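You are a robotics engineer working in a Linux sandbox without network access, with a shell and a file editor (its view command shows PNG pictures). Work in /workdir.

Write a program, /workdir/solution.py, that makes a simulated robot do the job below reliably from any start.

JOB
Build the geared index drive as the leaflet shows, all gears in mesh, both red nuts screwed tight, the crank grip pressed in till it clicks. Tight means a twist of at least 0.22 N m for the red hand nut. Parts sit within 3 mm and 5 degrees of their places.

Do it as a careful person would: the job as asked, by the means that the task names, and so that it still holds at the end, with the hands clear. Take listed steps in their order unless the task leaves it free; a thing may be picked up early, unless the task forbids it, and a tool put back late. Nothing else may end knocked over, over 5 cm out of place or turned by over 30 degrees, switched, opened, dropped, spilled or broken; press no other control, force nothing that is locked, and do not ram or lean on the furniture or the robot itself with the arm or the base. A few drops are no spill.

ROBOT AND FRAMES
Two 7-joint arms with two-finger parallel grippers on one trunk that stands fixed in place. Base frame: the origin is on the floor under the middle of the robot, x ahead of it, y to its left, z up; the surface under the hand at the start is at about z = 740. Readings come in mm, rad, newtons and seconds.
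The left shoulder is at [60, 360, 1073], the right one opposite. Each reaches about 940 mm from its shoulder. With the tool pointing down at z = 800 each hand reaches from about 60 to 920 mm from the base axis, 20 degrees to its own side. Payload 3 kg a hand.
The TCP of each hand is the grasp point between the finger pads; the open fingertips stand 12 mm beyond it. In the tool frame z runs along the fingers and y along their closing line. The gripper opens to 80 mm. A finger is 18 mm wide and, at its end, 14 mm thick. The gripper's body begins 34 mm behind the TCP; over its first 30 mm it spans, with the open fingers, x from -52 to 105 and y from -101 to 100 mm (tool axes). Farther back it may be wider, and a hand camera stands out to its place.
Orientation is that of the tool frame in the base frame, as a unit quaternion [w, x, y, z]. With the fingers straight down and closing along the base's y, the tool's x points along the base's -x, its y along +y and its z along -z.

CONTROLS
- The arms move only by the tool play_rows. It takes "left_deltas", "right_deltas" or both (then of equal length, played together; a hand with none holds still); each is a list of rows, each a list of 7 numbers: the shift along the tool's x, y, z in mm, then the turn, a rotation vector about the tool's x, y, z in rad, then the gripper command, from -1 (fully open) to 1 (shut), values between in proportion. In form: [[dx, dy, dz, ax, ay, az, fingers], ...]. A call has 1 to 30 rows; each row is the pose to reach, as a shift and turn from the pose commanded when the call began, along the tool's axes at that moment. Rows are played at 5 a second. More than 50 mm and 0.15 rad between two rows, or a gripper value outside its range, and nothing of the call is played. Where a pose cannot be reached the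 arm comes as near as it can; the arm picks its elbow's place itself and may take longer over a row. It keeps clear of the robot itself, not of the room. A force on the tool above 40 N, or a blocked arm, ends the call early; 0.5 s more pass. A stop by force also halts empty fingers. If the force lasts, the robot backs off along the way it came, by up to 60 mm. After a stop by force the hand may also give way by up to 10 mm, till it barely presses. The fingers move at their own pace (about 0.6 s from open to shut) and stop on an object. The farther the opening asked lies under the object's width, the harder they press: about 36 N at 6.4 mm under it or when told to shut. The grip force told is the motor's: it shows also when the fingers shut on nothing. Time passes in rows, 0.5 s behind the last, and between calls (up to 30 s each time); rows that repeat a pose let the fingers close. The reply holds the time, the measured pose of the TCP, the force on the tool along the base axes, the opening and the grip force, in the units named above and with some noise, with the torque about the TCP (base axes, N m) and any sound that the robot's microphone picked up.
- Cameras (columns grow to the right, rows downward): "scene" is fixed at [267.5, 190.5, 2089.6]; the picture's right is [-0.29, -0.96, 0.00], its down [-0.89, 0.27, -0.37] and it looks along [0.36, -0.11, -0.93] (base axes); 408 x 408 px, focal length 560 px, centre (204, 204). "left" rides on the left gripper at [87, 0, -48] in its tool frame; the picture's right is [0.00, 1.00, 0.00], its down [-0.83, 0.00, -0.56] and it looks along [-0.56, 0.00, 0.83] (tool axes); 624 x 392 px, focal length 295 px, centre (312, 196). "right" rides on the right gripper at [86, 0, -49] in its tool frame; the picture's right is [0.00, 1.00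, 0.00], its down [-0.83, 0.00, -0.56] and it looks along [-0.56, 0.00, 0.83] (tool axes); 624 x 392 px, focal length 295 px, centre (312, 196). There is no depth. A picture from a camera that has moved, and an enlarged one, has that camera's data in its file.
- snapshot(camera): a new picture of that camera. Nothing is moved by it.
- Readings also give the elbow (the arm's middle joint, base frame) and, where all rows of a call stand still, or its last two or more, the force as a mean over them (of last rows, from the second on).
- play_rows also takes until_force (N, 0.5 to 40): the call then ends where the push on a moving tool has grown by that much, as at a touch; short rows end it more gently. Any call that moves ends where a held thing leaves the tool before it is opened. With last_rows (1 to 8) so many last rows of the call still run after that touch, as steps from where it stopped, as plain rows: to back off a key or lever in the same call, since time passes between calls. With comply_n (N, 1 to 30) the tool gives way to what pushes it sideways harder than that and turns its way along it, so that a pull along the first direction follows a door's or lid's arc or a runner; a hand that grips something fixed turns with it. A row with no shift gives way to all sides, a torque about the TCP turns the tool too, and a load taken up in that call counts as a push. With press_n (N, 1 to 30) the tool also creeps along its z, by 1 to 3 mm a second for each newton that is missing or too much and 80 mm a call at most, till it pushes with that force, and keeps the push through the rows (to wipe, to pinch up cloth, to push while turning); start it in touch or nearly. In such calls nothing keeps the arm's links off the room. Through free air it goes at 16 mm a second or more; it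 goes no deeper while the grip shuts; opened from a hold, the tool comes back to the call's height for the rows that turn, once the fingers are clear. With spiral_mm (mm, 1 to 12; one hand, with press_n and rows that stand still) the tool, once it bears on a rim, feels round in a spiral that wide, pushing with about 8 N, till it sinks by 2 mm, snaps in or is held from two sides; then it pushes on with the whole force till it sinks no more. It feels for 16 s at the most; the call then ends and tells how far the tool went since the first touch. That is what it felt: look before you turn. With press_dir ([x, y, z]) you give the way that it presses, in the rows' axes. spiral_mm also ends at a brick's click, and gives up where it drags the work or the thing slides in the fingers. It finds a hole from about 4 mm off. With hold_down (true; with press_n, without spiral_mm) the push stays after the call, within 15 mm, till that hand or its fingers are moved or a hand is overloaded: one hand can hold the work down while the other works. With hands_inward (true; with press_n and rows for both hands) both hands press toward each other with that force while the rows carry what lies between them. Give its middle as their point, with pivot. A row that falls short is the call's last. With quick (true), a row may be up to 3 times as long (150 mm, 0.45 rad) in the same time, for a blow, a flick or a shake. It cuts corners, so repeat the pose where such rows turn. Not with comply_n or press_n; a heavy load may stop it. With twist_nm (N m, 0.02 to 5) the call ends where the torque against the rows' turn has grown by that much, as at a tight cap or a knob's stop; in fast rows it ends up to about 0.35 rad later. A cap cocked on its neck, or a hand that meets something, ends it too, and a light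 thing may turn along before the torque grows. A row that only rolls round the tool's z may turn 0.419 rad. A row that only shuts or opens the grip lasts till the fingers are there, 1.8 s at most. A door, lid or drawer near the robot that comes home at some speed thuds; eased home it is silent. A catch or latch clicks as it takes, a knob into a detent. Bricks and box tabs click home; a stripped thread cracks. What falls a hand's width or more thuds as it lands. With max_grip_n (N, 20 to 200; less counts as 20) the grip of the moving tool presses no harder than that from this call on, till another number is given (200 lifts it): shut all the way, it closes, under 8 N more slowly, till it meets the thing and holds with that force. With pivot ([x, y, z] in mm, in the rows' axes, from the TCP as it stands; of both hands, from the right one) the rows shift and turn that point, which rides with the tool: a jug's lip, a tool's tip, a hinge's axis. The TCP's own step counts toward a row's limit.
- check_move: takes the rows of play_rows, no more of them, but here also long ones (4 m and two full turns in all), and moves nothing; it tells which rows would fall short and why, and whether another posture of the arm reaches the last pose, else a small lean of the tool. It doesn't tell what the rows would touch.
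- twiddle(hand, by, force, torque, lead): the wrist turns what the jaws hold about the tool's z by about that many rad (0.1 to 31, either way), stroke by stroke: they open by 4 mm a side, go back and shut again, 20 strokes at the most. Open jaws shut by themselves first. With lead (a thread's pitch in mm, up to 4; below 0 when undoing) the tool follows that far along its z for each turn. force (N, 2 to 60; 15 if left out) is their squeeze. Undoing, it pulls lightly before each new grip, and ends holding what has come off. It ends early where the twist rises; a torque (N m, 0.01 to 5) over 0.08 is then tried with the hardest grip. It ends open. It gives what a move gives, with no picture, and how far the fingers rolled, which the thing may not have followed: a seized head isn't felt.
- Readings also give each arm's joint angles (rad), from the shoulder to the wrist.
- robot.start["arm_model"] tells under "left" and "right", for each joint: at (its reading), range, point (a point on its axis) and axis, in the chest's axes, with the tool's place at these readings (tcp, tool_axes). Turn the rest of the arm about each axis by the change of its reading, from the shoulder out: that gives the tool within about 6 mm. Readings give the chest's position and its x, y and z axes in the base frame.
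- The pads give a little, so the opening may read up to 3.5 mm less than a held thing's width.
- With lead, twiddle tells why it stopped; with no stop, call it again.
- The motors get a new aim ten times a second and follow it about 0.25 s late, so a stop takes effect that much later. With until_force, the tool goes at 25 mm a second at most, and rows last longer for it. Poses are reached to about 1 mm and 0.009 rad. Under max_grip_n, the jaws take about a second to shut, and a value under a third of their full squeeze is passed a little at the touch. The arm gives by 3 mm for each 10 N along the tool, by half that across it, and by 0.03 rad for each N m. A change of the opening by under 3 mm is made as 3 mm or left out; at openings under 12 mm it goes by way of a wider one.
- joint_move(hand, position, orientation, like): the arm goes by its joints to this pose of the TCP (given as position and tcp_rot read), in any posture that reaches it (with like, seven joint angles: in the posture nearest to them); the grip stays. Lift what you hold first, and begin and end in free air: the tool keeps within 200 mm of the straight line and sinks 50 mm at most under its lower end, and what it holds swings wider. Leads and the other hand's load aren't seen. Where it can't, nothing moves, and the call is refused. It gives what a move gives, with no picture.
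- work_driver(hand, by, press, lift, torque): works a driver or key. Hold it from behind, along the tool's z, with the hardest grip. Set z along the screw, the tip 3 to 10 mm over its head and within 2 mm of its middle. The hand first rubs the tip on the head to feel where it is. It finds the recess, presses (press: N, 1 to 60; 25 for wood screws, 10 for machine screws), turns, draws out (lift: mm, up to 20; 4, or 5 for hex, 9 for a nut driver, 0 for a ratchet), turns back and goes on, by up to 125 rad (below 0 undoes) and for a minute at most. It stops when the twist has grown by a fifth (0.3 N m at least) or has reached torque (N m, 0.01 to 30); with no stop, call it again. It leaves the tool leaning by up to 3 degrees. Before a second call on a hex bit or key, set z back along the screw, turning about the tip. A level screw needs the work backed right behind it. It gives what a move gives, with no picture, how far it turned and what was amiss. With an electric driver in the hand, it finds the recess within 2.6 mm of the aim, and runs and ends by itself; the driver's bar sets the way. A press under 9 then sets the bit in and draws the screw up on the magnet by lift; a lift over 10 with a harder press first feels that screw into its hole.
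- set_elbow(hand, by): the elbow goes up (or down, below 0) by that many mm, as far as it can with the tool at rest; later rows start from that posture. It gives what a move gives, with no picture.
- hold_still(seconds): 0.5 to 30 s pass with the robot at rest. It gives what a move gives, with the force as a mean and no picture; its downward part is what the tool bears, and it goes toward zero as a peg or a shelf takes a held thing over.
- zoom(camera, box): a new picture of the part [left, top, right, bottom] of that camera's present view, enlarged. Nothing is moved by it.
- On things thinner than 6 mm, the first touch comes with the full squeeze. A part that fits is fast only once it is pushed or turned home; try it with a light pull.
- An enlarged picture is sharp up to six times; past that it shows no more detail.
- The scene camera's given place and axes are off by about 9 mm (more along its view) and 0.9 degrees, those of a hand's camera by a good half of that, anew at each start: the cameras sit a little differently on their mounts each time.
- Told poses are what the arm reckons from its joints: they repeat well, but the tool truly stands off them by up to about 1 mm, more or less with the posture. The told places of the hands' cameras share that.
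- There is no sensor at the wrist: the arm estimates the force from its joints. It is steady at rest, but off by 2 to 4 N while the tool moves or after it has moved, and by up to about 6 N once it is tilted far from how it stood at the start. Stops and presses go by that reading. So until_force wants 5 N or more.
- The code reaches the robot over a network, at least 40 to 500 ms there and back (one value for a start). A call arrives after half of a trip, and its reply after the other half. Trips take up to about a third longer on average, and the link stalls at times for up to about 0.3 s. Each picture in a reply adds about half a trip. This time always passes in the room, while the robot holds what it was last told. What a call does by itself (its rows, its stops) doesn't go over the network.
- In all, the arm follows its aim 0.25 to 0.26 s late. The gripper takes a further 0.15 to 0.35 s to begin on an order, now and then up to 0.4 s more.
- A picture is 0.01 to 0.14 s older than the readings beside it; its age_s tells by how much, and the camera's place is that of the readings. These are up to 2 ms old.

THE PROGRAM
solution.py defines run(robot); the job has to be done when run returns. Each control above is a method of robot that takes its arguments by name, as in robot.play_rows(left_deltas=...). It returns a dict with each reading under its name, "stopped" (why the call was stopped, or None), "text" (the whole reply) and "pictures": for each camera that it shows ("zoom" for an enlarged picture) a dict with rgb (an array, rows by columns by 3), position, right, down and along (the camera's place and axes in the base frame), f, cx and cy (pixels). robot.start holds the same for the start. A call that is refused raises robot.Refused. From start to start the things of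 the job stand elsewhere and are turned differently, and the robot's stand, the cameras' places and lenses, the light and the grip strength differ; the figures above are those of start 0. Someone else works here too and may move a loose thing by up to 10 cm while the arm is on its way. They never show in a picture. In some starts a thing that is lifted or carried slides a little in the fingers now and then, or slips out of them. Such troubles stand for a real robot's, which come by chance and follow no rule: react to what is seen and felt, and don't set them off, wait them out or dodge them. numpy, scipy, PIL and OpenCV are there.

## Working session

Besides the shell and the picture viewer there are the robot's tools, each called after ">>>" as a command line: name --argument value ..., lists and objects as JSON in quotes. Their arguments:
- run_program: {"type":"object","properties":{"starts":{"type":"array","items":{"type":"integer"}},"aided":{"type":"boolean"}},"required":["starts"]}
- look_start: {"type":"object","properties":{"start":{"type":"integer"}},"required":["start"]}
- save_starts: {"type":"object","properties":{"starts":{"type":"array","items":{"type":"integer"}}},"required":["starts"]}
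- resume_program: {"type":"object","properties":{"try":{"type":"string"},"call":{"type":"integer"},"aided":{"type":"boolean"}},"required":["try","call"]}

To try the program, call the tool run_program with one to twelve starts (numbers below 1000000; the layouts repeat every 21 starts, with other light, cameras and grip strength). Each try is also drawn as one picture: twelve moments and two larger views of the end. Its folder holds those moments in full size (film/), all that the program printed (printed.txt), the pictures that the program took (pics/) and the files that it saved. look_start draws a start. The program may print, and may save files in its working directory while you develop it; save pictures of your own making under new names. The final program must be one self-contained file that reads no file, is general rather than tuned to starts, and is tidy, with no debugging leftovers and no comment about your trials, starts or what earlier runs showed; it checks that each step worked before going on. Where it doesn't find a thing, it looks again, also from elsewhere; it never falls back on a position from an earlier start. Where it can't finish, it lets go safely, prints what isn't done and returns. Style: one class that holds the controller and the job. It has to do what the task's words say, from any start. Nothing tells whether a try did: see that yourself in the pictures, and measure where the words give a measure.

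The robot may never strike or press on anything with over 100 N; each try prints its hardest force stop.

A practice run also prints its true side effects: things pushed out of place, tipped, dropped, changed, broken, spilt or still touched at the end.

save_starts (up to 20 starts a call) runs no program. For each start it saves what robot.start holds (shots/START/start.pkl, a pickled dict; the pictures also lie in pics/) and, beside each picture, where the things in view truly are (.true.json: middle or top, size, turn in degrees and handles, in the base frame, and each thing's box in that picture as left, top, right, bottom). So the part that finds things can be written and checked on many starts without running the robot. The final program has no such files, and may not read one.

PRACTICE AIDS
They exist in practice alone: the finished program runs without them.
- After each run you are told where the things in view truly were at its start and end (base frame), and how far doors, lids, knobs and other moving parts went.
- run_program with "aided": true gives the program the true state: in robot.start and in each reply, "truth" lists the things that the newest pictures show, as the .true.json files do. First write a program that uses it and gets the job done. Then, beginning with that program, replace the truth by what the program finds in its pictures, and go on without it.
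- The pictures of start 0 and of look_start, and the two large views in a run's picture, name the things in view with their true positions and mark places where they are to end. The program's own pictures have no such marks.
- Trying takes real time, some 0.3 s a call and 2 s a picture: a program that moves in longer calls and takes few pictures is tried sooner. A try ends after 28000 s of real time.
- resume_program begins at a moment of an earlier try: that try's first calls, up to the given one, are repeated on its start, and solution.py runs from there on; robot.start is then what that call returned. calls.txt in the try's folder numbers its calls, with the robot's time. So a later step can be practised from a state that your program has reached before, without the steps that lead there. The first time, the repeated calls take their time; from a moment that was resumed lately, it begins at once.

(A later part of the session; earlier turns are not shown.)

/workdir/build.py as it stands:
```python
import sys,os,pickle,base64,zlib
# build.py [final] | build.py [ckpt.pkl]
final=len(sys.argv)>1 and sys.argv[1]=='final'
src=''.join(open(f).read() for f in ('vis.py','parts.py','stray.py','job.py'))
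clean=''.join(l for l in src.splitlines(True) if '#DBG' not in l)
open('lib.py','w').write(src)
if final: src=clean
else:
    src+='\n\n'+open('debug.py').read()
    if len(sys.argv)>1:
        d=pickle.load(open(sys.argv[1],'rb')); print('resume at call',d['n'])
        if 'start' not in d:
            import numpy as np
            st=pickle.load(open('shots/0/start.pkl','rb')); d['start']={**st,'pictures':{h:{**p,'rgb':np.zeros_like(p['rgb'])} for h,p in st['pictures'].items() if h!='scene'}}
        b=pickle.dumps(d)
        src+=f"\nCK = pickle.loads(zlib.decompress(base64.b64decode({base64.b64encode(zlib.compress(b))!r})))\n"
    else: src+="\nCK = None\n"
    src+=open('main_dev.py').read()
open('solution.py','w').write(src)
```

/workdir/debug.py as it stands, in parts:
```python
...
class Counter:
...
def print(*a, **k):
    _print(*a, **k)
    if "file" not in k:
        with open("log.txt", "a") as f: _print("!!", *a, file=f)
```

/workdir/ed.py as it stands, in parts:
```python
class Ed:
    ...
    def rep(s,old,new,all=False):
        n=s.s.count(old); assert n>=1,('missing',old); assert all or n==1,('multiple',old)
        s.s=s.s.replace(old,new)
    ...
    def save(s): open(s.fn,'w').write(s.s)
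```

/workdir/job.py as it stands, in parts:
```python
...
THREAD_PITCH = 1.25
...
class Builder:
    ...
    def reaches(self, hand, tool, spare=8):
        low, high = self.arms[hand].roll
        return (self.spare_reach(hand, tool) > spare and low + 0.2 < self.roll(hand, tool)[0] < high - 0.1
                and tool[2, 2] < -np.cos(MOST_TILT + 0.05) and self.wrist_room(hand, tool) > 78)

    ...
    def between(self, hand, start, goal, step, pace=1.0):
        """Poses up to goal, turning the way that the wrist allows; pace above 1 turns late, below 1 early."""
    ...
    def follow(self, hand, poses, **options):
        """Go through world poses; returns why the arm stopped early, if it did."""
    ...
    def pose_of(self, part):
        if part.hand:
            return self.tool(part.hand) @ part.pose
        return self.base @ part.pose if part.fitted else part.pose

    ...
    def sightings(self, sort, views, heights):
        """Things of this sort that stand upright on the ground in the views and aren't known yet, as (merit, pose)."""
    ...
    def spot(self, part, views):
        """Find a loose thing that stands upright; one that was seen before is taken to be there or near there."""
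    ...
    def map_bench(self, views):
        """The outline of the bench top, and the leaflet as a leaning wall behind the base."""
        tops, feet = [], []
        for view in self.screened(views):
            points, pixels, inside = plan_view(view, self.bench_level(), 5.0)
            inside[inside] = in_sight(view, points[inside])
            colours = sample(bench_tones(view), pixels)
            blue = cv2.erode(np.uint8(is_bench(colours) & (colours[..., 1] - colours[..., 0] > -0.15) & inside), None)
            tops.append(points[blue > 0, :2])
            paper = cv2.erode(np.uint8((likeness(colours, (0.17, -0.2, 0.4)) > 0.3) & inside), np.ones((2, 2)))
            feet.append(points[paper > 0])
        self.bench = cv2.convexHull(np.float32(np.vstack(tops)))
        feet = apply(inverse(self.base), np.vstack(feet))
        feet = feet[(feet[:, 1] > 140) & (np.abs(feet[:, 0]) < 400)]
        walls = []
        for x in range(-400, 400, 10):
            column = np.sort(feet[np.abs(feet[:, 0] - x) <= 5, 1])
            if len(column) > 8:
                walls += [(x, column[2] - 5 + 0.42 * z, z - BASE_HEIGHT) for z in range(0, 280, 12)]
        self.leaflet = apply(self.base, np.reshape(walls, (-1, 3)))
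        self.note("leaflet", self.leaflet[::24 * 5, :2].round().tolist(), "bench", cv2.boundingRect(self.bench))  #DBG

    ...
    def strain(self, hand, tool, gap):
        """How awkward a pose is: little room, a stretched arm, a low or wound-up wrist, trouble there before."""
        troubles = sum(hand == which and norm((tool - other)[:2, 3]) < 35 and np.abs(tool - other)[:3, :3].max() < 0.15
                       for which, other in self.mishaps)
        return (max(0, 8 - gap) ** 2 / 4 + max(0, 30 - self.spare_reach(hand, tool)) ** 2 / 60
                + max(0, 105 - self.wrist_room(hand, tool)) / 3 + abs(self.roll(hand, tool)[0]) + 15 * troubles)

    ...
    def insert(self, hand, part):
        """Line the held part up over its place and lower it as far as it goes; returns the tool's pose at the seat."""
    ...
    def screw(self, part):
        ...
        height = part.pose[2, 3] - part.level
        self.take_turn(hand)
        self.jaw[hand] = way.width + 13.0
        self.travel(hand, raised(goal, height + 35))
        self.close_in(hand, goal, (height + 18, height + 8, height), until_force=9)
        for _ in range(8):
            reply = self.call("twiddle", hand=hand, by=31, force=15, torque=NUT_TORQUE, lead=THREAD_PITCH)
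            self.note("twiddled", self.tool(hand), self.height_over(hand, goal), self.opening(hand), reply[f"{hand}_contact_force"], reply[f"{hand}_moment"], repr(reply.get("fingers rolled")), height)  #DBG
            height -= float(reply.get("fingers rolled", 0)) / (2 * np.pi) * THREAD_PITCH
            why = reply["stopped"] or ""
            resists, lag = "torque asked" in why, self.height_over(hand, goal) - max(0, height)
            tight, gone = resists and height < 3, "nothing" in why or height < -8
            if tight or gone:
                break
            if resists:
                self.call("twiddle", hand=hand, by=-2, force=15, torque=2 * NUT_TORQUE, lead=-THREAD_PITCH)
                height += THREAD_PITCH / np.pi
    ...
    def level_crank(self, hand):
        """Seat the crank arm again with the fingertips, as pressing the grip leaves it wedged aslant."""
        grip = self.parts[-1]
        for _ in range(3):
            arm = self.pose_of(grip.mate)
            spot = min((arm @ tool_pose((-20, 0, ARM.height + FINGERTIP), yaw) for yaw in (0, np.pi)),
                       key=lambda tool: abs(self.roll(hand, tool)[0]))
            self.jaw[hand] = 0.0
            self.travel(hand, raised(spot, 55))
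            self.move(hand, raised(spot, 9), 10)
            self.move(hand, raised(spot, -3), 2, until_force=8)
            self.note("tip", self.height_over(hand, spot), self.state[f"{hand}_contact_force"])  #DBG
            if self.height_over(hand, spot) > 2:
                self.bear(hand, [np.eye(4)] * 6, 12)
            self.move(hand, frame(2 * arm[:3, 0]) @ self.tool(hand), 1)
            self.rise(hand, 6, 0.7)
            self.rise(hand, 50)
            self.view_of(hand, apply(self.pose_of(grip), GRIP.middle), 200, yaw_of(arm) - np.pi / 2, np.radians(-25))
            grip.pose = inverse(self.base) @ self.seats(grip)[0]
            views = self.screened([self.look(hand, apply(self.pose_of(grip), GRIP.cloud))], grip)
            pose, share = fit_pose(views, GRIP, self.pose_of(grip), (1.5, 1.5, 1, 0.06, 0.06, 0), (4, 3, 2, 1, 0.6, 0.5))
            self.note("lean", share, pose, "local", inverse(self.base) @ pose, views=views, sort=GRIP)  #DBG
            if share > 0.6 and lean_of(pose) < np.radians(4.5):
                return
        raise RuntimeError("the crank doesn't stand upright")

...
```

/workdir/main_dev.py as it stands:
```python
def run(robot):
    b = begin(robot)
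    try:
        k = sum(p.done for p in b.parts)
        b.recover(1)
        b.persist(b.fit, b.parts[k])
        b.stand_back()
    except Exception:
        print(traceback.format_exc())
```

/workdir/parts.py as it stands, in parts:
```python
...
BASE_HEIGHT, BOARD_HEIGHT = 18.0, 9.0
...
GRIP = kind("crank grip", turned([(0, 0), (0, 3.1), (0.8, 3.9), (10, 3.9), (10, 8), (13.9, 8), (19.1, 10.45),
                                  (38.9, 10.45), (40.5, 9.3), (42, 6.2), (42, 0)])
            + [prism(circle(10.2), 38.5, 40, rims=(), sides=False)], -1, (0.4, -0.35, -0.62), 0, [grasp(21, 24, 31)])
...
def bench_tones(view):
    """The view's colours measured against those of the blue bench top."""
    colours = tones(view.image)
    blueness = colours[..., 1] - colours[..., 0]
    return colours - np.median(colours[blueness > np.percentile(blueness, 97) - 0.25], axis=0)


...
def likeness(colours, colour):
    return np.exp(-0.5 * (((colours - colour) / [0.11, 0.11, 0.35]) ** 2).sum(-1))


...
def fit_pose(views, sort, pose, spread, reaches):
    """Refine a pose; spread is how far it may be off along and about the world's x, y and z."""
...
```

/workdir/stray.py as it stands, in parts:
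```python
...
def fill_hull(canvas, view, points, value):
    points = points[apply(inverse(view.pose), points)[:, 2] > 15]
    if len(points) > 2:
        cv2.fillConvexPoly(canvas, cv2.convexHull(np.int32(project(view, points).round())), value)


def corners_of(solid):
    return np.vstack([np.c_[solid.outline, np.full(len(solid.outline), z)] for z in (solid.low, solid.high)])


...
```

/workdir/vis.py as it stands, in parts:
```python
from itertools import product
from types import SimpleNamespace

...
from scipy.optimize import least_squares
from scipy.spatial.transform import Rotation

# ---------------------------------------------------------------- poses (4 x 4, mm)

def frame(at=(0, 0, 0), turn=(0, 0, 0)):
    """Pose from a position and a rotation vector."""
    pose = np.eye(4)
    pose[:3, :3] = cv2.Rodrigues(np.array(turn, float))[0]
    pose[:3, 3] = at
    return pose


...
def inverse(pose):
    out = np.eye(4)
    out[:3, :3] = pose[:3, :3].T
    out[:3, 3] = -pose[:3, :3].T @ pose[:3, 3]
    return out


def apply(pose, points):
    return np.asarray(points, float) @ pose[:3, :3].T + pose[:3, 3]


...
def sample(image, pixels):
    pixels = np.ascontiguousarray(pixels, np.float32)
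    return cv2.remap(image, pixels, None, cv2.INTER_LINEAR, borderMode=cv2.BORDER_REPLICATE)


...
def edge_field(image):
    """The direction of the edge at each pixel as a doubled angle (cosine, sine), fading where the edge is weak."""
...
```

```bash
cd /workdir && cat parts.py stray.py
```

```text
# ---------------------------------------------------------------- the kit

def gear(teeth, holes=()):
    """A module 4 gear wheel with a tooth on its x axis."""
    flank = np.array([(-5.1, 2.65), (-2.5, 2.75), (0, 2.45), (2, 1.8), (3.6, 1.0)]) + [2 * teeth, 0]
    tooth = np.vstack([flank * [1, -1], flank[::-1]]) @ [1, 1j]
    ring = np.concatenate([tooth * np.exp(2j * np.pi * k / teeth) for k in range(teeth)])
    return prism(np.c_[ring.real, ring.imag], 0, 12, holes, sides=False)


def lobed():
    a = np.linspace(0, 2 * np.pi, 72, endpoint=False)
    return np.c_[np.cos(a), np.sin(a)] * (16.45 + 1.95 * np.cos(6 * a))[:, None]


def ring_mark(radius, z, at=(0, 0)):
    return prism(circle(radius, at), z - 0.1, z, rims=(1,), sides=False)


def surface_points(solids, step=4.0):
    """Points over a shape's sides and tops, for keeping clear of it."""
    points = []
    for solid in solids:
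        ring = ring_samples(solid.outline, step)[0]
        for z in np.linspace(solid.low, solid.high, int((solid.high - solid.low) / 7) + 2):
            points.append(np.c_[ring, np.full(len(ring), z)])
        stride = int(2 * step / solid.cell)
        top = np.argwhere(solid.mask[::stride, ::stride])[:, ::-1] * stride * solid.cell + solid.origin
        points.append(np.c_[top, np.full(len(top), solid.high)])
    return np.vstack(points)


def grasp(width, floor, middle, step=None, first=0.0):
    """Jaws across width, with their tips at height floor and their hold about height middle.

    The closing line lies at first plus any multiple of step degrees (any way if None).
    """
    angles = np.radians(first + np.arange(0, 360, step or 15))
    return SimpleNamespace(width=width, floor=floor, middle=middle, angles=angles)


def kind(name, solids, face, colour, folds, grasps=()):
    """A sort of thing. face indexes the solid whose top is looked for; it looks the same in folds turns (0: round)."""
    cloud = surface_points(solids)
    corners = len(solids[face].outline)
    pitch = 2 * np.pi / (corners // 10 if corners > 100 else max(2, folds))
    height, radius = max(solid.high for solid in solids), norm(cloud[:, :2]).max()
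    return SimpleNamespace(name=name, solids=solids, face=solids[face], colour=np.array(colour), folds=folds,
                           pitch=pitch, grasps=grasps, cloud=cloud, height=height, radius=radius,
                           middle=np.array([0, 0, height / 2]), extent=np.hypot(radius, height / 2))


# Pins of the base, from the middle of its top: x, y, height.
LEFT_STUD, MIDDLE_AXLE, INDEX_AXLE, RIGHT_STUD = (-112, 20, 72), (-45, 20, 52), (39, 20, 52), (118, 20, 72)
CRANK_AXLE = (-81, -42.35, 44)
PINS = LEFT_STUD, MIDDLE_AXLE, INDEX_AXLE, RIGHT_STUD, CRANK_AXLE
BASE_HEIGHT, BOARD_HEIGHT = 18.0, 9.0
BORE = circle(4.2)

# Colours are log(R/G), log(B/G) and log brightness, each less the bench top's.
BASE = kind("base", [prism(oblong(315.9, 206.3), -18, -6.2, sides=False),
                     prism(oblong(289.4, 179.7), -6.2, -0.5, rims=(1,), sides=False)]
            + [prism(circle(4, pin[:2]), 0, pin[2] - 1) for pin in PINS]
            + [ring_mark(3, pin[2], pin[:2]) for pin in PINS], 0, (0.26, -0.45, 0.45), 1)
BOARD = kind("peg board", [prism(oblong(195, 125), 0, BOARD_HEIGHT)], 0, (0.3, -0.44, 0.08), 2)
BOARD.cloud = np.vstack([BOARD.cloud, list(product((-63, -57, -3, 3, 57, 63), (-35, -30, 30, 35), (16, 23)))])
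WHITE_SPACER = kind("white spacer", [prism(circle(11.93), 0, 8, [BORE])], 0, (0.18, -0.18, 0.62), 0,
                    [grasp(24, 2, 5)])
BLUE_SPACER = kind("blue spacer", [prism(circle(11.93), 0, 21, [BORE])], 0, (-0.27, 0.27, -0.16), 0,
                   [grasp(24, 6, 13)])
MIDDLE_GEAR = kind("middle gear", [gear(24), prism(oblong(17.8, 17.8), 12, 24, [BORE])],
                   0, (0.27, -0.54, 0.3), 4, [grasp(18, 13.5, 19, 90)])
CRANK_GEAR = kind("crank gear", [gear(12), prism(circle(12.95), 12, 28),
                                 prism(oblong(17.8, 17.8), 28, 40, [BORE])],
                  0, (0.56, -0.55, -0.14), 4, [grasp(18, 29.5, 35, 90), grasp(26, 14, 21), grasp(54, 2.2, 7, 30, 15)])
PINION = kind("pinion", [gear(12, [oblong(18.8, 18.8)])], 0, (0.45, -0.39, -0.41), 4,
              [grasp(54, 2.2, 7, 30, 15)])
INDEX_GEAR = kind("index gear", [gear(30), prism(circle(14.95), 12, 23.5, [BORE])]
                  + [prism(apply(flat(0, 0, 0, k * np.pi / 3), np.c_[oblong(14.8, 3.7, (42, 0)), np.zeros(4)])[:, :2],
                           11.9, 12, rims=(1,), sides=False) for k in range(6)],
                  0, (0.23, -0.37, 0.45), 6, [grasp(30, 13.5, 18.5)])
PILLAR = kind("pillar", [prism(circle(9.95), 0, 45, [circle(4.4)])], 0, (0.38, -0.47, 0.2), 0,
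              [grasp(20, 31, 38)])
BRIDGE = kind("bridge", [prism(oblong(261.5, 27.8), 0.3, 12, [circle(4.5, (x, 0)) for x in (-115, -48, 36, 115)])],
              0, (0.56, -0.51, -0.05), 1, [grasp(28, 2.2, 7, 180, 90)])
NUT = kind("nut", [prism(circle(9.1), 0, 6.6, rims=(0,)), prism(lobed(), 6.6, 18.4), ring_mark(5.5, 19)],
           1, (0.97, -0.34, -0.12), 6, [grasp(33, 4, 12, 60, 30)])
ARM = kind("crank arm", [prism(oblong(57.8, 31.8), 0, 12, [oblong(18.9, 18.9, (-13, 0)), oblong(8.6, 8.6, (17, 0))])],
           0, (0.25, -0.39, 0.38), 1, [grasp(32, 2.2, 7, 180, 90), grasp(58, 2.2, 7, 180)])
GRIP = kind("crank grip", turned([(0, 0), (0, 3.1), (0.8, 3.9), (10, 3.9), (10, 8), (13.9, 8), (19.1, 10.45),
                                  (38.9, 10.45), (40.5, 9.3), (42, 6.2), (42, 0)])
            + [prism(circle(10.2), 38.5, 40, rims=(), sides=False)], -1, (0.4, -0.35, -0.62), 0, [grasp(21, 24, 31)])

# The fitted crank arm hangs down a little at its outer end.
DROOP = frame((-13, 0, 6), (0, 0.066, 0)) @ frame((13, 0, -6))

SQUARE_FITS = "pinion", "crank arm", "crank grip"
SLEEVES = "white spacer", "blue spacer", "pillar"
ON_BOARD = *SLEEVES, "crank grip"
TWO_FACED = *SLEEVES, "pinion", "bridge", "crank arm"
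BIG_GEARS = "middle gear", "index gear"
BROAD = *BIG_GEARS, "bridge"

# The greatest lean in degrees from which a part rights itself, then the leans at which it stays lying.
RESTING = {"white spacer": (45, 90), "blue spacer": (30, 90), "pillar": (10, 90), "nut": (26, 41, 90, 180),
           "crank gear": (48, 125), "crank grip": (10, 90), "middle gear": (76,), "index gear": (76,)}


# ---------------------------------------------------------------- finding things

def tones(image):
    logs = np.log(image + 6)
    return np.dstack([logs[..., 0] - logs[..., 1], logs[..., 2] - logs[..., 1], np.log(image.mean(2) + 6)])


def bench_tones(view):
    """The view's colours measured against those of the blue bench top."""
    colours = tones(view.image)
    blueness = colours[..., 1] - colours[..., 0]
    return colours - np.median(colours[blueness > np.percentile(blueness, 97) - 0.25], axis=0)


def is_bench(colours):
    return (np.abs(colours[..., 1] - colours[..., 0]) < 0.3) & (colours[..., 2] > -1.0)


def likeness(colours, colour):
    return np.exp(-0.5 * (((colours - colour) / [0.11, 0.11, 0.35]) ** 2).sum(-1))


def plan_view(view, z, cell):
    """A level grid of world points at height z under the view, their pixels, and which are in the picture."""
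    eye, along = view.pose[:3, 3], view.pose[:3, 2]
    centre = eye + along * (z - eye[2]) / along[2]
    steps = np.arange(-1, 1, cell / (1.1 * (eye[2] - z) + 40)) * (1.1 * (eye[2] - z) + 40)
    points = np.stack([*np.meshgrid(centre[0] + steps, centre[1] + steps), np.full((len(steps),) * 2, z)], -1)
    pixels = project(view, points)
    inside = np.all((pixels > 1) & (pixels < view.size - 2), axis=-1)
    return points, pixels, inside


def candidates(view, sort, level, count=4):
    """Likely upright poses of a thing whose origin is at height level, by its top's outline and colour."""
    cell = 1.2 if sort.radius < 70 else 2.0
    face = sort.face
    points, pixels, inside = plan_view(view, level + face.high, cell)
    layers = np.dstack([edge_field(sample(view.image, pixels)), likeness(sample(bench_tones(view), pixels), sort.colour)])
    layers = cv2.GaussianBlur(np.float32(layers * inside[..., None]), (0, 0), 0.8)
    rim, tangents = (np.vstack(v) @ [1, 1j] for v in zip(*(ring_samples(r, cell) for r in [face.outline] + face.holes)))
    stride = max(1, int(cell / face.cell))
    top = (np.argwhere(face.mask[::stride, ::stride])[:, ::-1] * stride * face.cell + face.origin) @ [1, 1j]
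    half = int(np.abs(rim).max() / cell) + 2
    yaws = np.arange(0, sort.pitch, 1.6 / half) if sort.folds else [0.0]
    best, best_yaw = np.full(inside.shape, -9.0), np.zeros(inside.shape)
    for yaw in yaws:
        turn = np.exp(1j * yaw)
        pattern = np.zeros((2 * half + 1, 2 * half + 1, 3), np.float32)
        normals = -(tangents * turn) ** 2
        for layer, spots, values in ((0, rim, normals.real), (1, rim, normals.imag), (2, top, 0.6)):
            spots = spots * turn / cell + half * (1 + 1j)
            np.add.at(pattern[..., layer], (np.rint(spots.imag).astype(int), np.rint(spots.real).astype(int)),
                      values / len(spots))
        score = np.pad(cv2.matchTemplate(layers, pattern, cv2.TM_CCORR), half)
        best_yaw[score > best] = yaw
        best = np.maximum(best, score)
    found = []
    for _ in range(count):
        row, column = np.unravel_index(best.argmax(), best.shape)
        if best[row, column] < 0.45:
            break
        found.append(flat(*points[row, column, :2], level, best_yaw[row, column]))
        cv2.circle(best, (int(column), int(row)), min(half, 15), -9, -1)
    return found


def top_likeness(view, sort, pose):
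    """How well the colour of the thing's top, where it shows, suits its sort."""
    face = sort.face
    stride = max(1, int(np.sqrt(face.mask.sum() / 300)))
    top = np.argwhere(face.mask[::stride, ::stride])[:, ::-1] * stride * face.cell + face.origin
    top = np.c_[top, np.full(len(top), face.high)]
    top = apply(pose, top[~hidden(top, apply(inverse(pose), view.pose[:3, 3]), sort.solids)])
    top = top[in_sight(view, top)]
    if len(top) < 20:
        return 0.0
    colour = np.median(sample(bench_tones(view), project(view, top)[None])[0], axis=0)
    top_likeness.last = colour  #DBG
    return likeness(colour, sort.colour)


def fit_pose(views, sort, pose, spread, reaches):
    """Refine a pose; spread is how far it may be off along and about the world's x, y and z."""
    spread = np.array(spread, float)
    free, middle = np.flatnonzero(spread), frame(apply(pose, sort.middle))

    def model(x, view=None):
        change = np.zeros(6)
        change[free] = x
        return middle @ frame(change[:3], change[3:]) @ inverse(middle) @ pose

    x, share = fit_edges(views, sort.solids, model, spread[free], reaches)
    return model(x), share


def hub_evidence(views, sort, pose):
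    """How many more of the edges inside a thing's outline (hub, holes, marks) show than would by chance."""
    total = 0.0
    for view in views:
        close = max(1, 0.4 * view.f / norm(pose[:3, 3] - view.pose[:3, 3]))
        points, pixels, normals, _ = visible_edges(view, sort.solids, pose, 1.5 * close)
        hub = norm(points[:, :2]) < sort.radius - 12
        if hub.any():
            offsets, weight = nearest_edges(view, pixels[hub], normals[hub], int(3 * close))
            total += np.sum((np.abs(offsets) < close) * np.minimum(1, 2 * weight) - 0.35)
    return total


def fit_any_turn(views, sort, pose, spread, reaches):
    """Refine a pose, trying each turn in which the outline alone looks the same."""
    starts = product((0, 6, -6, 12, -12) if sort is BRIDGE else (0,), (0, 0.35, -0.35) if sort is NUT else (0,))
    pose, share = max((fit_pose(views, sort, pose @ flat(x, 0, 0, a), spread, reaches) for x, a in starts),
                      key=lambda fit: fit[1])
    turns = np.arange(sort.pitch, 2 * np.pi / sort.folds - 0.01, sort.pitch) if sort.folds else []
    if share < 0.4 or not len(turns):
        return pose, share
    other = max((pose @ flat(0, 0, 0, turn) for turn in turns), key=lambda turned: hub_evidence(views, sort, turned))
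    fit = fit_pose(views, sort, other, spread, reaches[-2:])
    if sort.folds == 1:
        return fit if fit[1] > share + 0.01 else (pose, share)
    return fit if hub_evidence(views, sort, fit[0]) > hub_evidence(views, sort, pose) + 4 else (pose, share)


def find(view, sort, level):
    """Things of this sort standing at this level in the view, as (merit, pose), the best first."""
    found = []
    for pose in candidates(view, sort, level):
        pose, share = fit_any_turn([view], sort, pose, (3, 3, 1.5, 0, 0, 0.05), (3, 2, 1.5))
        if share > 0.45 and in_sight(view, apply(pose, sort.cloud)).mean() > 0.6:
            found.append((share * top_likeness(view, sort, pose) ** 0.3, pose))
    return sorted(found, key=lambda f: -f[0])


# ---------------------------------------------------------------- finding things that have fallen

def fill_hull(canvas, view, points, value):
    points = points[apply(inverse(view.pose), points)[:, 2] > 15]
    if len(points) > 2:
        cv2.fillConvexPoly(canvas, cv2.convexHull(np.int32(project(view, points).round())), value)


def corners_of(solid):
    return np.vstack([np.c_[solid.outline, np.full(len(solid.outline), z)] for z in (solid.low, solid.high)])


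def signs_of(view, sort, top, leaflet):
    """Per pixel, from -1 to 1, how much it is like this sort and unlike the known things; 0 where there's no telling.

    top and leaflet are points that outline the bench top and the leaflet.
    """
    owner, plain = np.zeros(view.size[::-1], np.uint8), [1]
    fill_hull(owner, view, top, 1)
    fill_hull(owner, view, leaflet, 0)
    solids = [(solid, pose) for solids, pose in view.blockers for solid in solids]
    for i, (solid, pose) in enumerate(sorted(solids, key=lambda s: apply(s[1], (0, 0, s[0].high))[2]), 2):
        fill_hull(owner, view, apply(pose, corners_of(solid)), 0 if any(solid is finger for finger in view.fingers) else i)
        plain += [i] * (solid is BASE.solids[1] or solid is BOARD.face)
    colours, unlike = bench_tones(view), np.zeros(owner.shape)
    for i in np.unique(owner):
        unlike[owner == i] = norm((colours[owner == i] - np.median(colours[owner == i], axis=0)) / [0.05, 0.07, 0.4])
    square, plain = np.ones((7, 7), np.uint8), np.isin(owner, plain)
    inner = plain & (cv2.erode(owner, square) == cv2.dilate(owner, square))
    edges = cv2.morphologyEx(norm(edge_field(view.image)) * inner, cv2.MORPH_CLOSE, np.ones((15, 15), np.uint8))
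    like = np.exp(-0.5 * (((colours - sort.colour + [0, 0, 0.25]) / [0.16, 0.2, 0.7]) ** 4).sum(-1))
    odd = np.where(plain, np.maximum(unlike - 1, 2 * edges - 0.6), unlike / 3 - 1).clip(0, 1)
    signs = np.where(plain, 2 * like * odd - 1, like * (0.3 + odd) - 0.3)
    return np.float32(signs * (owner > 0))


def support(views, points, blur):
    """The views' mean sign at each world point, blurred by so many pixels."""
    total = 0
    for view in views:
        signs = np.pad(cv2.GaussianBlur(view.signs, (0, 0), blur), 1)
        pixels = (project(view, points) + 1.5).clip(0, view.size + 1).astype(int)
        total = total + signs[pixels[..., 1], pixels[..., 0]]
    return total / len(views)


def likely_spots(views, sort, top, count):
    """Places over the bench top where the views show something of this sort, the likeliest first."""
    low, high = top.min(0), top.max(0) + [0, 0, 100]
    grid = np.stack(np.meshgrid(*(np.arange(a + 5, b, 5) for a, b in zip(low, high))), -1).reshape(-1, 3)
    blurs = 4, np.clip(sort.radius / 2.5, 4, 12)
    merit = np.mean([support(views, grid, blur) for blur in blurs], axis=0) - (grid[:, 2] - low[2]) / 600
    spots = []
    while len(spots) < count and merit.max() > 0.15 / len(views):
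        near = (norm(grid - grid[merit.argmax()]) < 1.5 * sort.extent) & (merit > 0.7 * merit.max())
        spots.append(grid[near].mean(0) if sort.name in BROAD else grid[merit.argmax()])
        merit[norm(grid[:, :2] - spots[-1][:2]) < min(sort.radius, 40) + 10] = -9
    return spots


def patch_of(view, spot, radius, cell):
    """The part of a view round a spot at cell mm a pixel, with edge directions and signs as its layers."""
    scale = cell * view.f / norm(spot - view.pose[:3, 3])
    half = int(radius / cell)
    steps = np.arange(-half, half + 1) * scale
    middle = project(view, spot)
    pixels = np.dstack(np.meshgrid(middle[0] + steps, middle[1] + steps))
    inside = np.all((pixels > 1) & (pixels < view.size - 2), axis=-1)
    image, signs = (sample(cv2.GaussianBlur(layer, (0, 0), 0.4 * scale), pixels) for layer in (view.image, view.signs))
    layers = cv2.GaussianBlur(np.float32(np.dstack([edge_field(image), signs]) * inside[..., None]), (0, 0), 1.0)
    return SimpleNamespace(pose=view.pose, f=view.f / scale, centre=(view.centre - middle) / scale + half,
                           size=np.array([2 * half + 1] * 2), blockers=[], layers=layers, cell=cell)


def match(patch, sort, pose, shifts):
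    """How well the thing's edges and silhouette suit the patch, for each shift of the pose."""
    _, pixels, normals, _ = visible_edges(patch, sort.solids, pose, 1.5)
    if len(pixels) < 8:
        return np.zeros(len(shifts))
    pattern, cover = np.zeros(patch.layers.shape, np.float32), np.zeros(patch.size, np.uint8)
    for solid in sort.solids:
        fill_hull(cover, patch, apply(pose, corners_of(solid)), 1)
    columns, rows = np.rint(pixels).astype(int).T
    doubled = (normals @ [1, 1j]) ** 2 / (len(pixels) + 10)
    np.add.at(pattern, (rows, columns), np.c_[doubled.real, doubled.imag, np.zeros(len(pixels))])
    pattern[..., 2] = cover * 0.4 * patch.cell ** 2 / (sort.radius * (sort.radius + 1.5 * sort.height))
    left, top, width, height = cv2.boundingRect(np.uint8(pattern.any(2)))
    scores = np.pad(cv2.matchTemplate(patch.layers, pattern[top:top + height, left:left + width], cv2.TM_CCORR), 1)
    middle = apply(pose, sort.middle)
    moved = project(patch, middle + shifts) - project(patch, middle) + [left + 1, top + 1]
    return sample(scores, moved[None])[0]


def tumbled_poses(views, sort, spot, level, count):
    """Poses of any attitude near a spot that suit the views, by a random search that narrows."""
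    chance = np.random.default_rng(0)
    levers = np.array([norm(np.cross(sort.cloud - sort.middle, axis)).max() for axis in np.eye(3)])
    turns = Rotation.random(400, random_state=0).as_rotvec()
    rounds = [(400, 1, 10 + sort.extent / 2, 2.0), (40, 6, 6, 1.4), (20, 6, 3, 1.0)]
    if sort.name in BROAD:
        turns = np.vstack([turns, [(0, 0, yaw) for yaw in np.arange(0, sort.pitch, 0.05)]])
        rounds[:1] = (500, 1, 36, 4.0), (30, 6, 16, 3.0), (25, 6, 10, 2.0)
    found = [(0, frame(spot, turn) @ frame(-sort.middle)) for turn in turns]
    for keep, copies, width, cell in rounds:
        patches = [patch_of(view, spot, min(2.5 * sort.extent + 20, sort.extent + 90), cell) for view in views]
        shifts = np.array(list(product(np.arange(-width, width + 0.1, max(cell, width / 8)), repeat=3)))
        seeds, found = distinct(sort, found, keep, 2 * cell * (copies > 1)), []
        for pose, copy in product(seeds, range(copies)):
            pose = pose @ frame(sort.middle, chance.normal(0, 2 * cell / levers * (copy > 0))) @ frame(-sort.middle)
            sunk = level - 3 - apply(pose, sort.cloud)[:, 2].min() - shifts[:, 2]
            merit = np.mean([match(patch, sort, pose, shifts) for patch in patches], axis=0) - sunk.clip(0, None) / 30
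            found.append((merit.max(), frame(shifts[merit.argmax()]) @ pose))
    return distinct(sort, found, count, 3)


def distinct(sort, found, count, apart):
    """The best poses of (merit, pose) pairs that differ from each other by so many mm."""
    poses = []
    for _, pose in sorted(found, key=lambda f: -f[0]):
        pose = right_way_up(sort, pose)
        if len(poses) < count and (not apart or all(unlikeness(sort, pose, other) > apart for other in poses)):
            poses.append(pose)
    return poses


def flipped(sort, pose):
    """The thing turned over, with its main body staying where it is."""
    return pose @ frame((0, 0, sort.face.low + sort.face.high), (np.pi, 0, 0))


def right_way_up(sort, pose):
    """A thing whose two faces are alike never lies upside down."""
    return flipped(sort, pose) if sort.name in TWO_FACED and pose[2, 2] < 0 else pose


def unlikeness(sort, one, other):
    """How far apart two poses are in mm, apart from a turn about the thing's own axis if that hardly shows."""
    ends = [(0, 0, sort.middle[2] + z) for z in (-sort.radius, sort.radius)]
    ends += [(sort.radius, 0, 0)] * (sort.folds == 1)
    return norm(apply(one, ends) - apply(other, ends)).max()


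def find_tumbled(views, sort, spot, level):
    """The pose near a spot, of any attitude, that suits the views best, and the share of its edges that show."""
    spread = 4, 4, 4, *[min(0.2, 5 / sort.radius)] * 3
    fits = [fit_pose(views, sort, pose, spread, (3, 2, 1.5)) for pose in tumbled_poses(views, sort, spot, level, 8)]
    fits = [fit_any_turn(views, sort, pose, spread, (2, 1.5, 1)) for pose, _ in sorted(fits, key=lambda f: -f[1])[:3]]
    pose, share = max(fits, key=lambda fit: fit[1])
    if sort.name in BIG_GEARS:
        turns = np.arange(0, 2 * np.pi / sort.folds - 0.01, sort.pitch)
        poses = [side @ flat(0, 0, 0, turn) for side in (pose, flipped(sort, pose)) for turn in turns]
        pose = max(poses, key=lambda pose: hub_evidence(views, sort, pose))
        pose, share = fit_pose(views, sort, pose, spread, (2, 1.5, 1))
    return right_way_up(sort, pose), share
```

```bash
cd /workdir && cat > solution.py <<'E'
def run(robot):
    r = robot.twiddle(hand="left", by=3, force=15, torque=0.35, lead=1.25)
    print({k: v for k, v in r.items() if k not in ("pictures",)})
E
```

```text
(no output)
```

>>> resume_program --try "026_start106" --call 1

```text
start 106: the program ran to its end; ended at 8 s after 1 calls; force stops 0; side effects: none; picture: runs/028_start106/film.png
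truly, at the start (base frame, mm): short white spacer middle [564.0, 281.0, 753.0], turned -95.0 degrees; short white spacer middle [569.0, 341.0, 753.0], turned -95.0 degrees; tall blue spacer middle [574.0, 401.0, 759.0], turned -95.0 degrees; middle gear middle [680.0, -161.0, 752.0], turned -79.0 degrees; crank gear middle [823.0, 317.0, 760.0], turned -86.0 degrees; walnut pinion middle [575.0, -316.0, 746.0], turned -94.0 degrees; marked index gear middle [811.0, -330.0, 752.0], turned -109.0 degrees; beech pillar middle [628.0, 276.0, 771.0], turned -95.0 degrees; beech pillar middle [633.0, 336.0, 771.0], turned -95.0 degrees; cherry bridge middle [865.0, 87.0, 746.0], turned -91.0 degrees; crank arm middle [761.0, 431.0, 746.0], turned -73.0 degrees; red hand nut middle [819.0, -124.0, 749.0], turned -72.0 degrees; red hand nut middle [801.0, -212.0, 749.0], turned -72.0 degrees; crank grip middle [638.0, 395.0, 771.0], turned -95.0 degrees; peg board middle [601.0, 341.0, 751.0], turned -95.0 degrees; drive base middle [730.0, 70.0, 785.0], turned -90.0 degrees
truly, at the end (base frame, mm): short white spacer middle [564.0, 281.0, 753.0], turned -95.0 degrees; short white spacer middle [569.0, 341.0, 753.0], turned -95.0 degrees; tall blue spacer middle [574.0, 401.0, 759.0], turned -95.0 degrees; middle gear middle [680.0, -161.0, 752.0], turned -79.0 degrees; crank gear middle [823.0, 317.0, 760.0], turned -86.0 degrees; walnut pinion middle [575.0, -316.0, 746.0], turned -94.0 degrees; marked index gear middle [811.0, -330.0, 752.0], turned -109.0 degrees; beech pillar middle [628.0, 276.0, 771.0], turned -95.0 degrees; beech pillar middle [633.0, 336.0, 771.0], turned -95.0 degrees; cherry bridge middle [865.0, 87.0, 746.0], turned -91.0 degrees; crank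 arm middle [761.0, 431.0, 746.0], turned -73.0 degrees; red hand nut middle [819.0, -124.0, 749.0], turned -72.0 degrees; red hand nut middle [801.0, -212.0, 749.0], turned -72.0 degrees; crank grip middle [638.0, 395.0, 771.0], turned -95.0 degrees; peg board middle [601.0, 341.0, 751.0], turned -95.0 degrees; drive base middle [730.0, 70.0, 785.0], turned -90.0 degrees
{'stopped': 'the jaws are shut, and hold nothing', 'text': 'clock: 7.9\nleft_position: [471.6, 217.0, 1037.1]\nleft_tcp_rot: [0.001, 0.0, 1.0, -0.001]\nleft_contact_force: [0.0, -0.1, 0.5]\nleft_mean force: [0.02, -0.2, 0.47]\nleft_moment: [0.0, -0.05, 0.03]\nleft_gripper_width: 0.0\nleft_finger_force: 0.1\nleft_joint angles: [0.19, -0.298, 0.14, 2.485, 0.051, 0.951, 0.295]\nleft_elbow: [42.6, 352.1, 1398.8]\nright_position: [649.9, -469.8, 1002.9]\nright_tcp_rot: [0.0, 0.001, 1.0, 0.0]\nright_contact_force: [-0.5, 0.2, 0.0]\nright_mean force: [-0.45, 0.12, -0.07]\nright_moment: [0.15, -0.11, 0.06]\nright_gripper_width: 79.9\nright_finger_force: 0.0\nright_joint angles: [-0.106, 0.223, -0.084, 1.96, 0.023, 0.96, -0.199]\nright_elbow: [208.9, -383.0, 1363.0]\nchest position: [-0.2, 0.0, 1072.9]\nchest axes: [[1.0, 0.0, 0.0], [0.0, 1.0, 0.0], [0.0, 0.0, 1.0]]\nfingers rolled: 0.0\nstrokes: 0\nstopped: the jaws are shut, and hold nothing', 'clock': 7.9, 'left_position': [471.6, 217.0, 1037.1], 'left_tcp_rot': [0.001, 0.0, 1.0, -0.001], 'left_contact_force': [0.0, -0.1, 0.5], 'left_mean force': [0.02, -0.2, 0.47], 'left_moment': [0.0, -0.05, 0.03], 'left_gripper_width': 0.0, 'left_finger_force': 0.1, 'left_joint angles': [0.19, -0.298, 0.14, 2.485, 0.051, 0.951, 0.295], 'left_elbow': [42.6, 352.1, 1398.8], 'right_position': [649.9, -469.8, 1002.9], 'right_tcp_rot': [0.0, 0.001, 1.0, 0.0], 'right_contact_force':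 [-0.5, 0.2, 0.0], 'right_mean force': [-0.45, 0.12, -0.07], 'right_moment': [0.15, -0.11, 0.06], 'right_gripper_width': 79.9, 'right_finger_force': 0.0, 'right_joint angles': [-0.106, 0.223, -0.084, 1.96, 0.023, 0.96, -0.199], 'right_elbow': [208.9, -383.0, 1363.0], 'chest position': [-0.2, 0.0, 1072.9], 'chest axes': [[1.0, 0.0, 0.0], [0.0, 1.0, 0.0], [0.0, 0.0, 1.0]], 'fingers rolled': 0.0, 'strokes': 0}
```

```bash
cd /workdir && cp job.py job_v5.py && for f in vis.py parts.py stray.py job.py; do awk -v f=$f 'length>120 && !/#DBG/ {print f":"NR": "length": "$0}' $f; done; python -m pyflakes --version; python -m pycodestyle --version
```

```text
vis.py:152: 121:         cells = np.rint((points[i, None, :2] + t[..., None] * rays[i, None, :2] - solid.origin) / solid.cell).astype(int)
parts.py:149: 122:     layers = np.dstack([edge_field(sample(view.image, pixels)), likeness(sample(bench_tones(view), pixels), sort.colour)])
stray.py:25: 123:         fill_hull(owner, view, apply(pose, corners_of(solid)), 0 if any(solid is finger for finger in view.fingers) else i)
job.py:101: 124:             holds.append((inverse(pose) @ by_ends @ frame((aside, 0, -6 - 4 * abs(tilt))), sort.height, 90, 9 + abs(aside)))
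job.py:106: 123:     """How best to let go of a part held like this: the cost, its pose then and the pose it settles in, over the origin."""
job.py:314: 124:         """Poses from over the hand to over goal that stay in reach and just clear what stands between, if there are any."""
job.py:348: 122:         stopped = self.follow(hand, [p for a, b in zip(corners, corners[1:]) for p in self.between(hand, a, b, step + 3)])
job.py:503: 123:             return np.ravel([apply(v.told @ mount @ pose, corners) - apply(base, corners) for v, pose in zip(views, seen)])
job.py:631: 121:         spots = [apply(pose, sort.middle) for _, pose in self.sightings(sort, views, (0, BOARD_HEIGHT, BASE_HEIGHT))[:1]]
job.py:811: 121:                 options.append(SimpleNamespace(hand=hand, hold=hold, width=width, opening=opening, tilt=tilt, cost=cost))
job.py:862: 121:         spots = sorted(product(range(-230, 80, 25), range(-540, 560, 40)), key=lambda s: np.hypot(s[0] + 160, s[1] + 50))
job.py:1172: 123:         """Turn a gear that stands on its mate's teeth, set the grip a little aside, else feel round or turn to and fro."""
job.py:1207: 125:         hand, goal = min(options, key=lambda o: self.strain(*o, 9) + 5 * (o[0] != self.active) + 99 * (not self.reaches(*o)))
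job.py:1272: 121:             pose, share = fit_pose(views, GRIP, self.pose_of(grip), (1.5, 1.5, 1, 0.06, 0.06, 0), (4, 3, 2, 1, 0.6, 0.5))
python3.13: No module named pyflakes
python3.13: No module named pycodestyle
```

```bash
cd /workdir && cat ed.py && cat > /tmp/e.py <<'E'
import sys; sys.path.insert(0,'/workdir')
from ed import Ed
e=Ed('vis.py')
e.rep('''        cells = np.rint((points[i, None, :2] + t[..., None] * rays[i, None, :2] - solid.origin) / solid.cell).astype(int)
''','''        steps = points[i, None, :2] + t[..., None] * rays[i, None, :2]
        cells = np.rint((steps - solid.origin) / solid.cell).astype(int)
''')
e.rep('''from itertools import product
from types''','''"""Builds the geared index drive with two arms and their hand cameras.

Parts are found and measured by fitting the edges of their known shapes to the pictures. Each is looked at
before it is taken, again in the fingers, and once more in its place; one that gets away is searched for.
"""
from itertools import product
from types''')
e.rep('''import Rotation

# ---''','''import Rotation


# ---''')
e.save()
e=Ed('parts.py')
e.rep('''    layers = np.dstack([edge_field(sample(view.image, pixels)), likeness(sample(bench_tones(view), pixels), sort.colour)])
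''','''    colours = sample(bench_tones(view), pixels)
    layers = np.dstack([edge_field(sample(view.image, pixels)), likeness(colours, sort.colour)])
''')
e.save()
e=Ed('stray.py')
e.rep('''        fill_hull(owner, view, apply(pose, corners_of(solid)), 0 if any(solid is finger for finger in view.fingers) else i)
''','''        is_finger = any(solid is finger for finger in view.fingers)
        fill_hull(owner, view, apply(pose, corners_of(solid)), 0 if is_finger else i)
''')
e.save()
e=Ed('job.py')
e.rep('''            holds.append((inverse(pose) @ by_ends @ frame((aside, 0, -6 - 4 * abs(tilt))), sort.height, 90, 9 + abs(aside)))
''','''            hold = inverse(pose) @ by_ends @ frame((aside, 0, -6 - 4 * abs(tilt)))
            holds.append((hold, sort.height, 90, 9 + abs(aside)))
''')
e.rep('''"""How best to let go of a part held like this: the cost, its pose then and the pose it settles in, over the origin."""''',
 '''"""How best to let go of a part held like this over the origin: the cost, its pose then and once settled."""''')
e.rep('''"""Poses from over the hand to over goal that stay in reach and just clear what stands between, if there are any."""''',
 '''"""Poses from over the hand to over goal that stay in reach and just clear what stands between, or None."""''')
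e.rep('''        stopped = self.follow(hand, [p for a, b in zip(corners, corners[1:]) for p in self.between(hand, a, b, step + 3)])
''','''        poses = [pose for a, b in zip(corners, corners[1:]) for pose in self.between(hand, a, b, step + 3)]
        stopped = self.follow(hand, poses)
''')
e.rep('''            return np.ravel([apply(v.told @ mount @ pose, corners) - apply(base, corners) for v, pose in zip(views, seen)])
''','''            return np.ravel([apply(view.told @ mount @ pose, corners) - apply(base, corners)
                             for view, pose in zip(views, seen)])
''')
e.rep('''        spots = [apply(pose, sort.middle) for _, pose in self.sightings(sort, views, (0, BOARD_HEIGHT, BASE_HEIGHT))[:1]]
''','''        upright = self.sightings(sort, views, (0, BOARD_HEIGHT, BASE_HEIGHT))
        spots = [apply(pose, sort.middle) for _, pose in upright[:1]]
''')
e.rep('''                options.append(SimpleNamespace(hand=hand, hold=hold, width=width, opening=opening, tilt=tilt, cost=cost))
''','''                options.append(SimpleNamespace(hand=hand, hold=hold, width=width, opening=opening, tilt=tilt,
                                               cost=cost))
''')
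e.rep('''        spots = sorted(product(range(-230, 80, 25), range(-540, 560, 40)), key=lambda s: np.hypot(s[0] + 160, s[1] + 50))
''','''        spots = sorted(product(range(-230, 80, 25), range(-540, 560, 40)),
                       key=lambda spot: np.hypot(spot[0] + 160, spot[1] + 50))
''')
e.rep('''"""Turn a gear that stands on its mate's teeth, set the grip a little aside, else feel round or turn to and fro."""''',
 '''"""Set the grip a little aside, turn a gear that stands on its mate's teeth, else feel round or wiggle."""''')
e.rep('''        hand, goal = min(options, key=lambda o: self.strain(*o, 9) + 5 * (o[0] != self.active) + 99 * (not self.reaches(*o)))
''','''        hand, goal = min(options, key=lambda o: (not self.reaches(*o), self.strain(*o, 9) + 5 * (o[0] != self.active)))
''')
e.rep('''            pose, share = fit_pose(views, GRIP, self.pose_of(grip), (1.5, 1.5, 1, 0.06, 0.06, 0), (4, 3, 2, 1, 0.6, 0.5))
''','''            spread = 1.5, 1.5, 1, 0.06, 0.06, 0
            pose, share = fit_pose(views, GRIP, self.pose_of(grip), spread, (4, 3, 2, 1, 0.6, 0.5))
''')
e.rep('''height -= float(reply.get("fingers rolled", 0)) / (2 * np.pi) * THREAD_PITCH''','''height -= reply["fingers rolled"] / (2 * np.pi) * THREAD_PITCH''')
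e.save()
E
python /tmp/e.py && for f in vis.py parts.py stray.py job.py; do awk -v f=$f 'length>120 && !/#DBG/ {print f":"NR": "length": "$0}' $f; done; cp main_std.py main_dev.py; python build.py final && python -c "import solution; print('ok')" && wc -l solution.py && grep -n "note\|checkpoint\|DBG" solution.py
```

```text
class Ed:
    def __init__(s,fn='job.py'): s.fn=fn; s.s=open(fn).read()
    def rep(s,old,new,all=False):
        n=s.s.count(old); assert n>=1,('missing',old); assert all or n==1,('multiple',old)
        s.s=s.s.replace(old,new)
    def between(s,a,b,new):
        i=s.s.index(a); j=s.s.index(b,i) if b else len(s.s)
        s.s=s.s[:i]+new+s.s[j:]
    def save(s): open(s.fn,'w').write(s.s)
ok
2016 solution.py
```

```bash
cd /workdir && cat > unused.py <<'E'
import ast,re,collections
src=open('solution.py').read(); t=ast.parse(src)
names=collections.Counter(re.findall(r'[A-Za-z_]\w*',src))
for n in ast.walk(t):
    if isinstance(n,(ast.FunctionDef,)) and names[n.name]<2: print('unused def',n.name)
    if isinstance(n,ast.FunctionDef):
        st=collections.Counter(); ld=collections.Counter()
        for m in ast.walk(n):
            if isinstance(m,ast.Name): (st if isinstance(m.ctx,ast.Store) else ld)[m.id]+=1
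        for k in st:
            if not ld[k] and k!='_': print('unused local',n.name,k)
        for a in n.args.args:
            if not ld[a.arg] and a.arg not in('self','_'): print('unused arg',n.name,a.arg)
for n in t.body:
    if isinstance(n,ast.Assign):
        for m in ast.walk(n.targets[0]):
            if isinstance(m,ast.Name) and names[m.id]<2: print('unused const',m.id)
E
python unused.py; python build.py
```

```text
unused arg model view
unused def __init__
unused local measure_base pin_share
```

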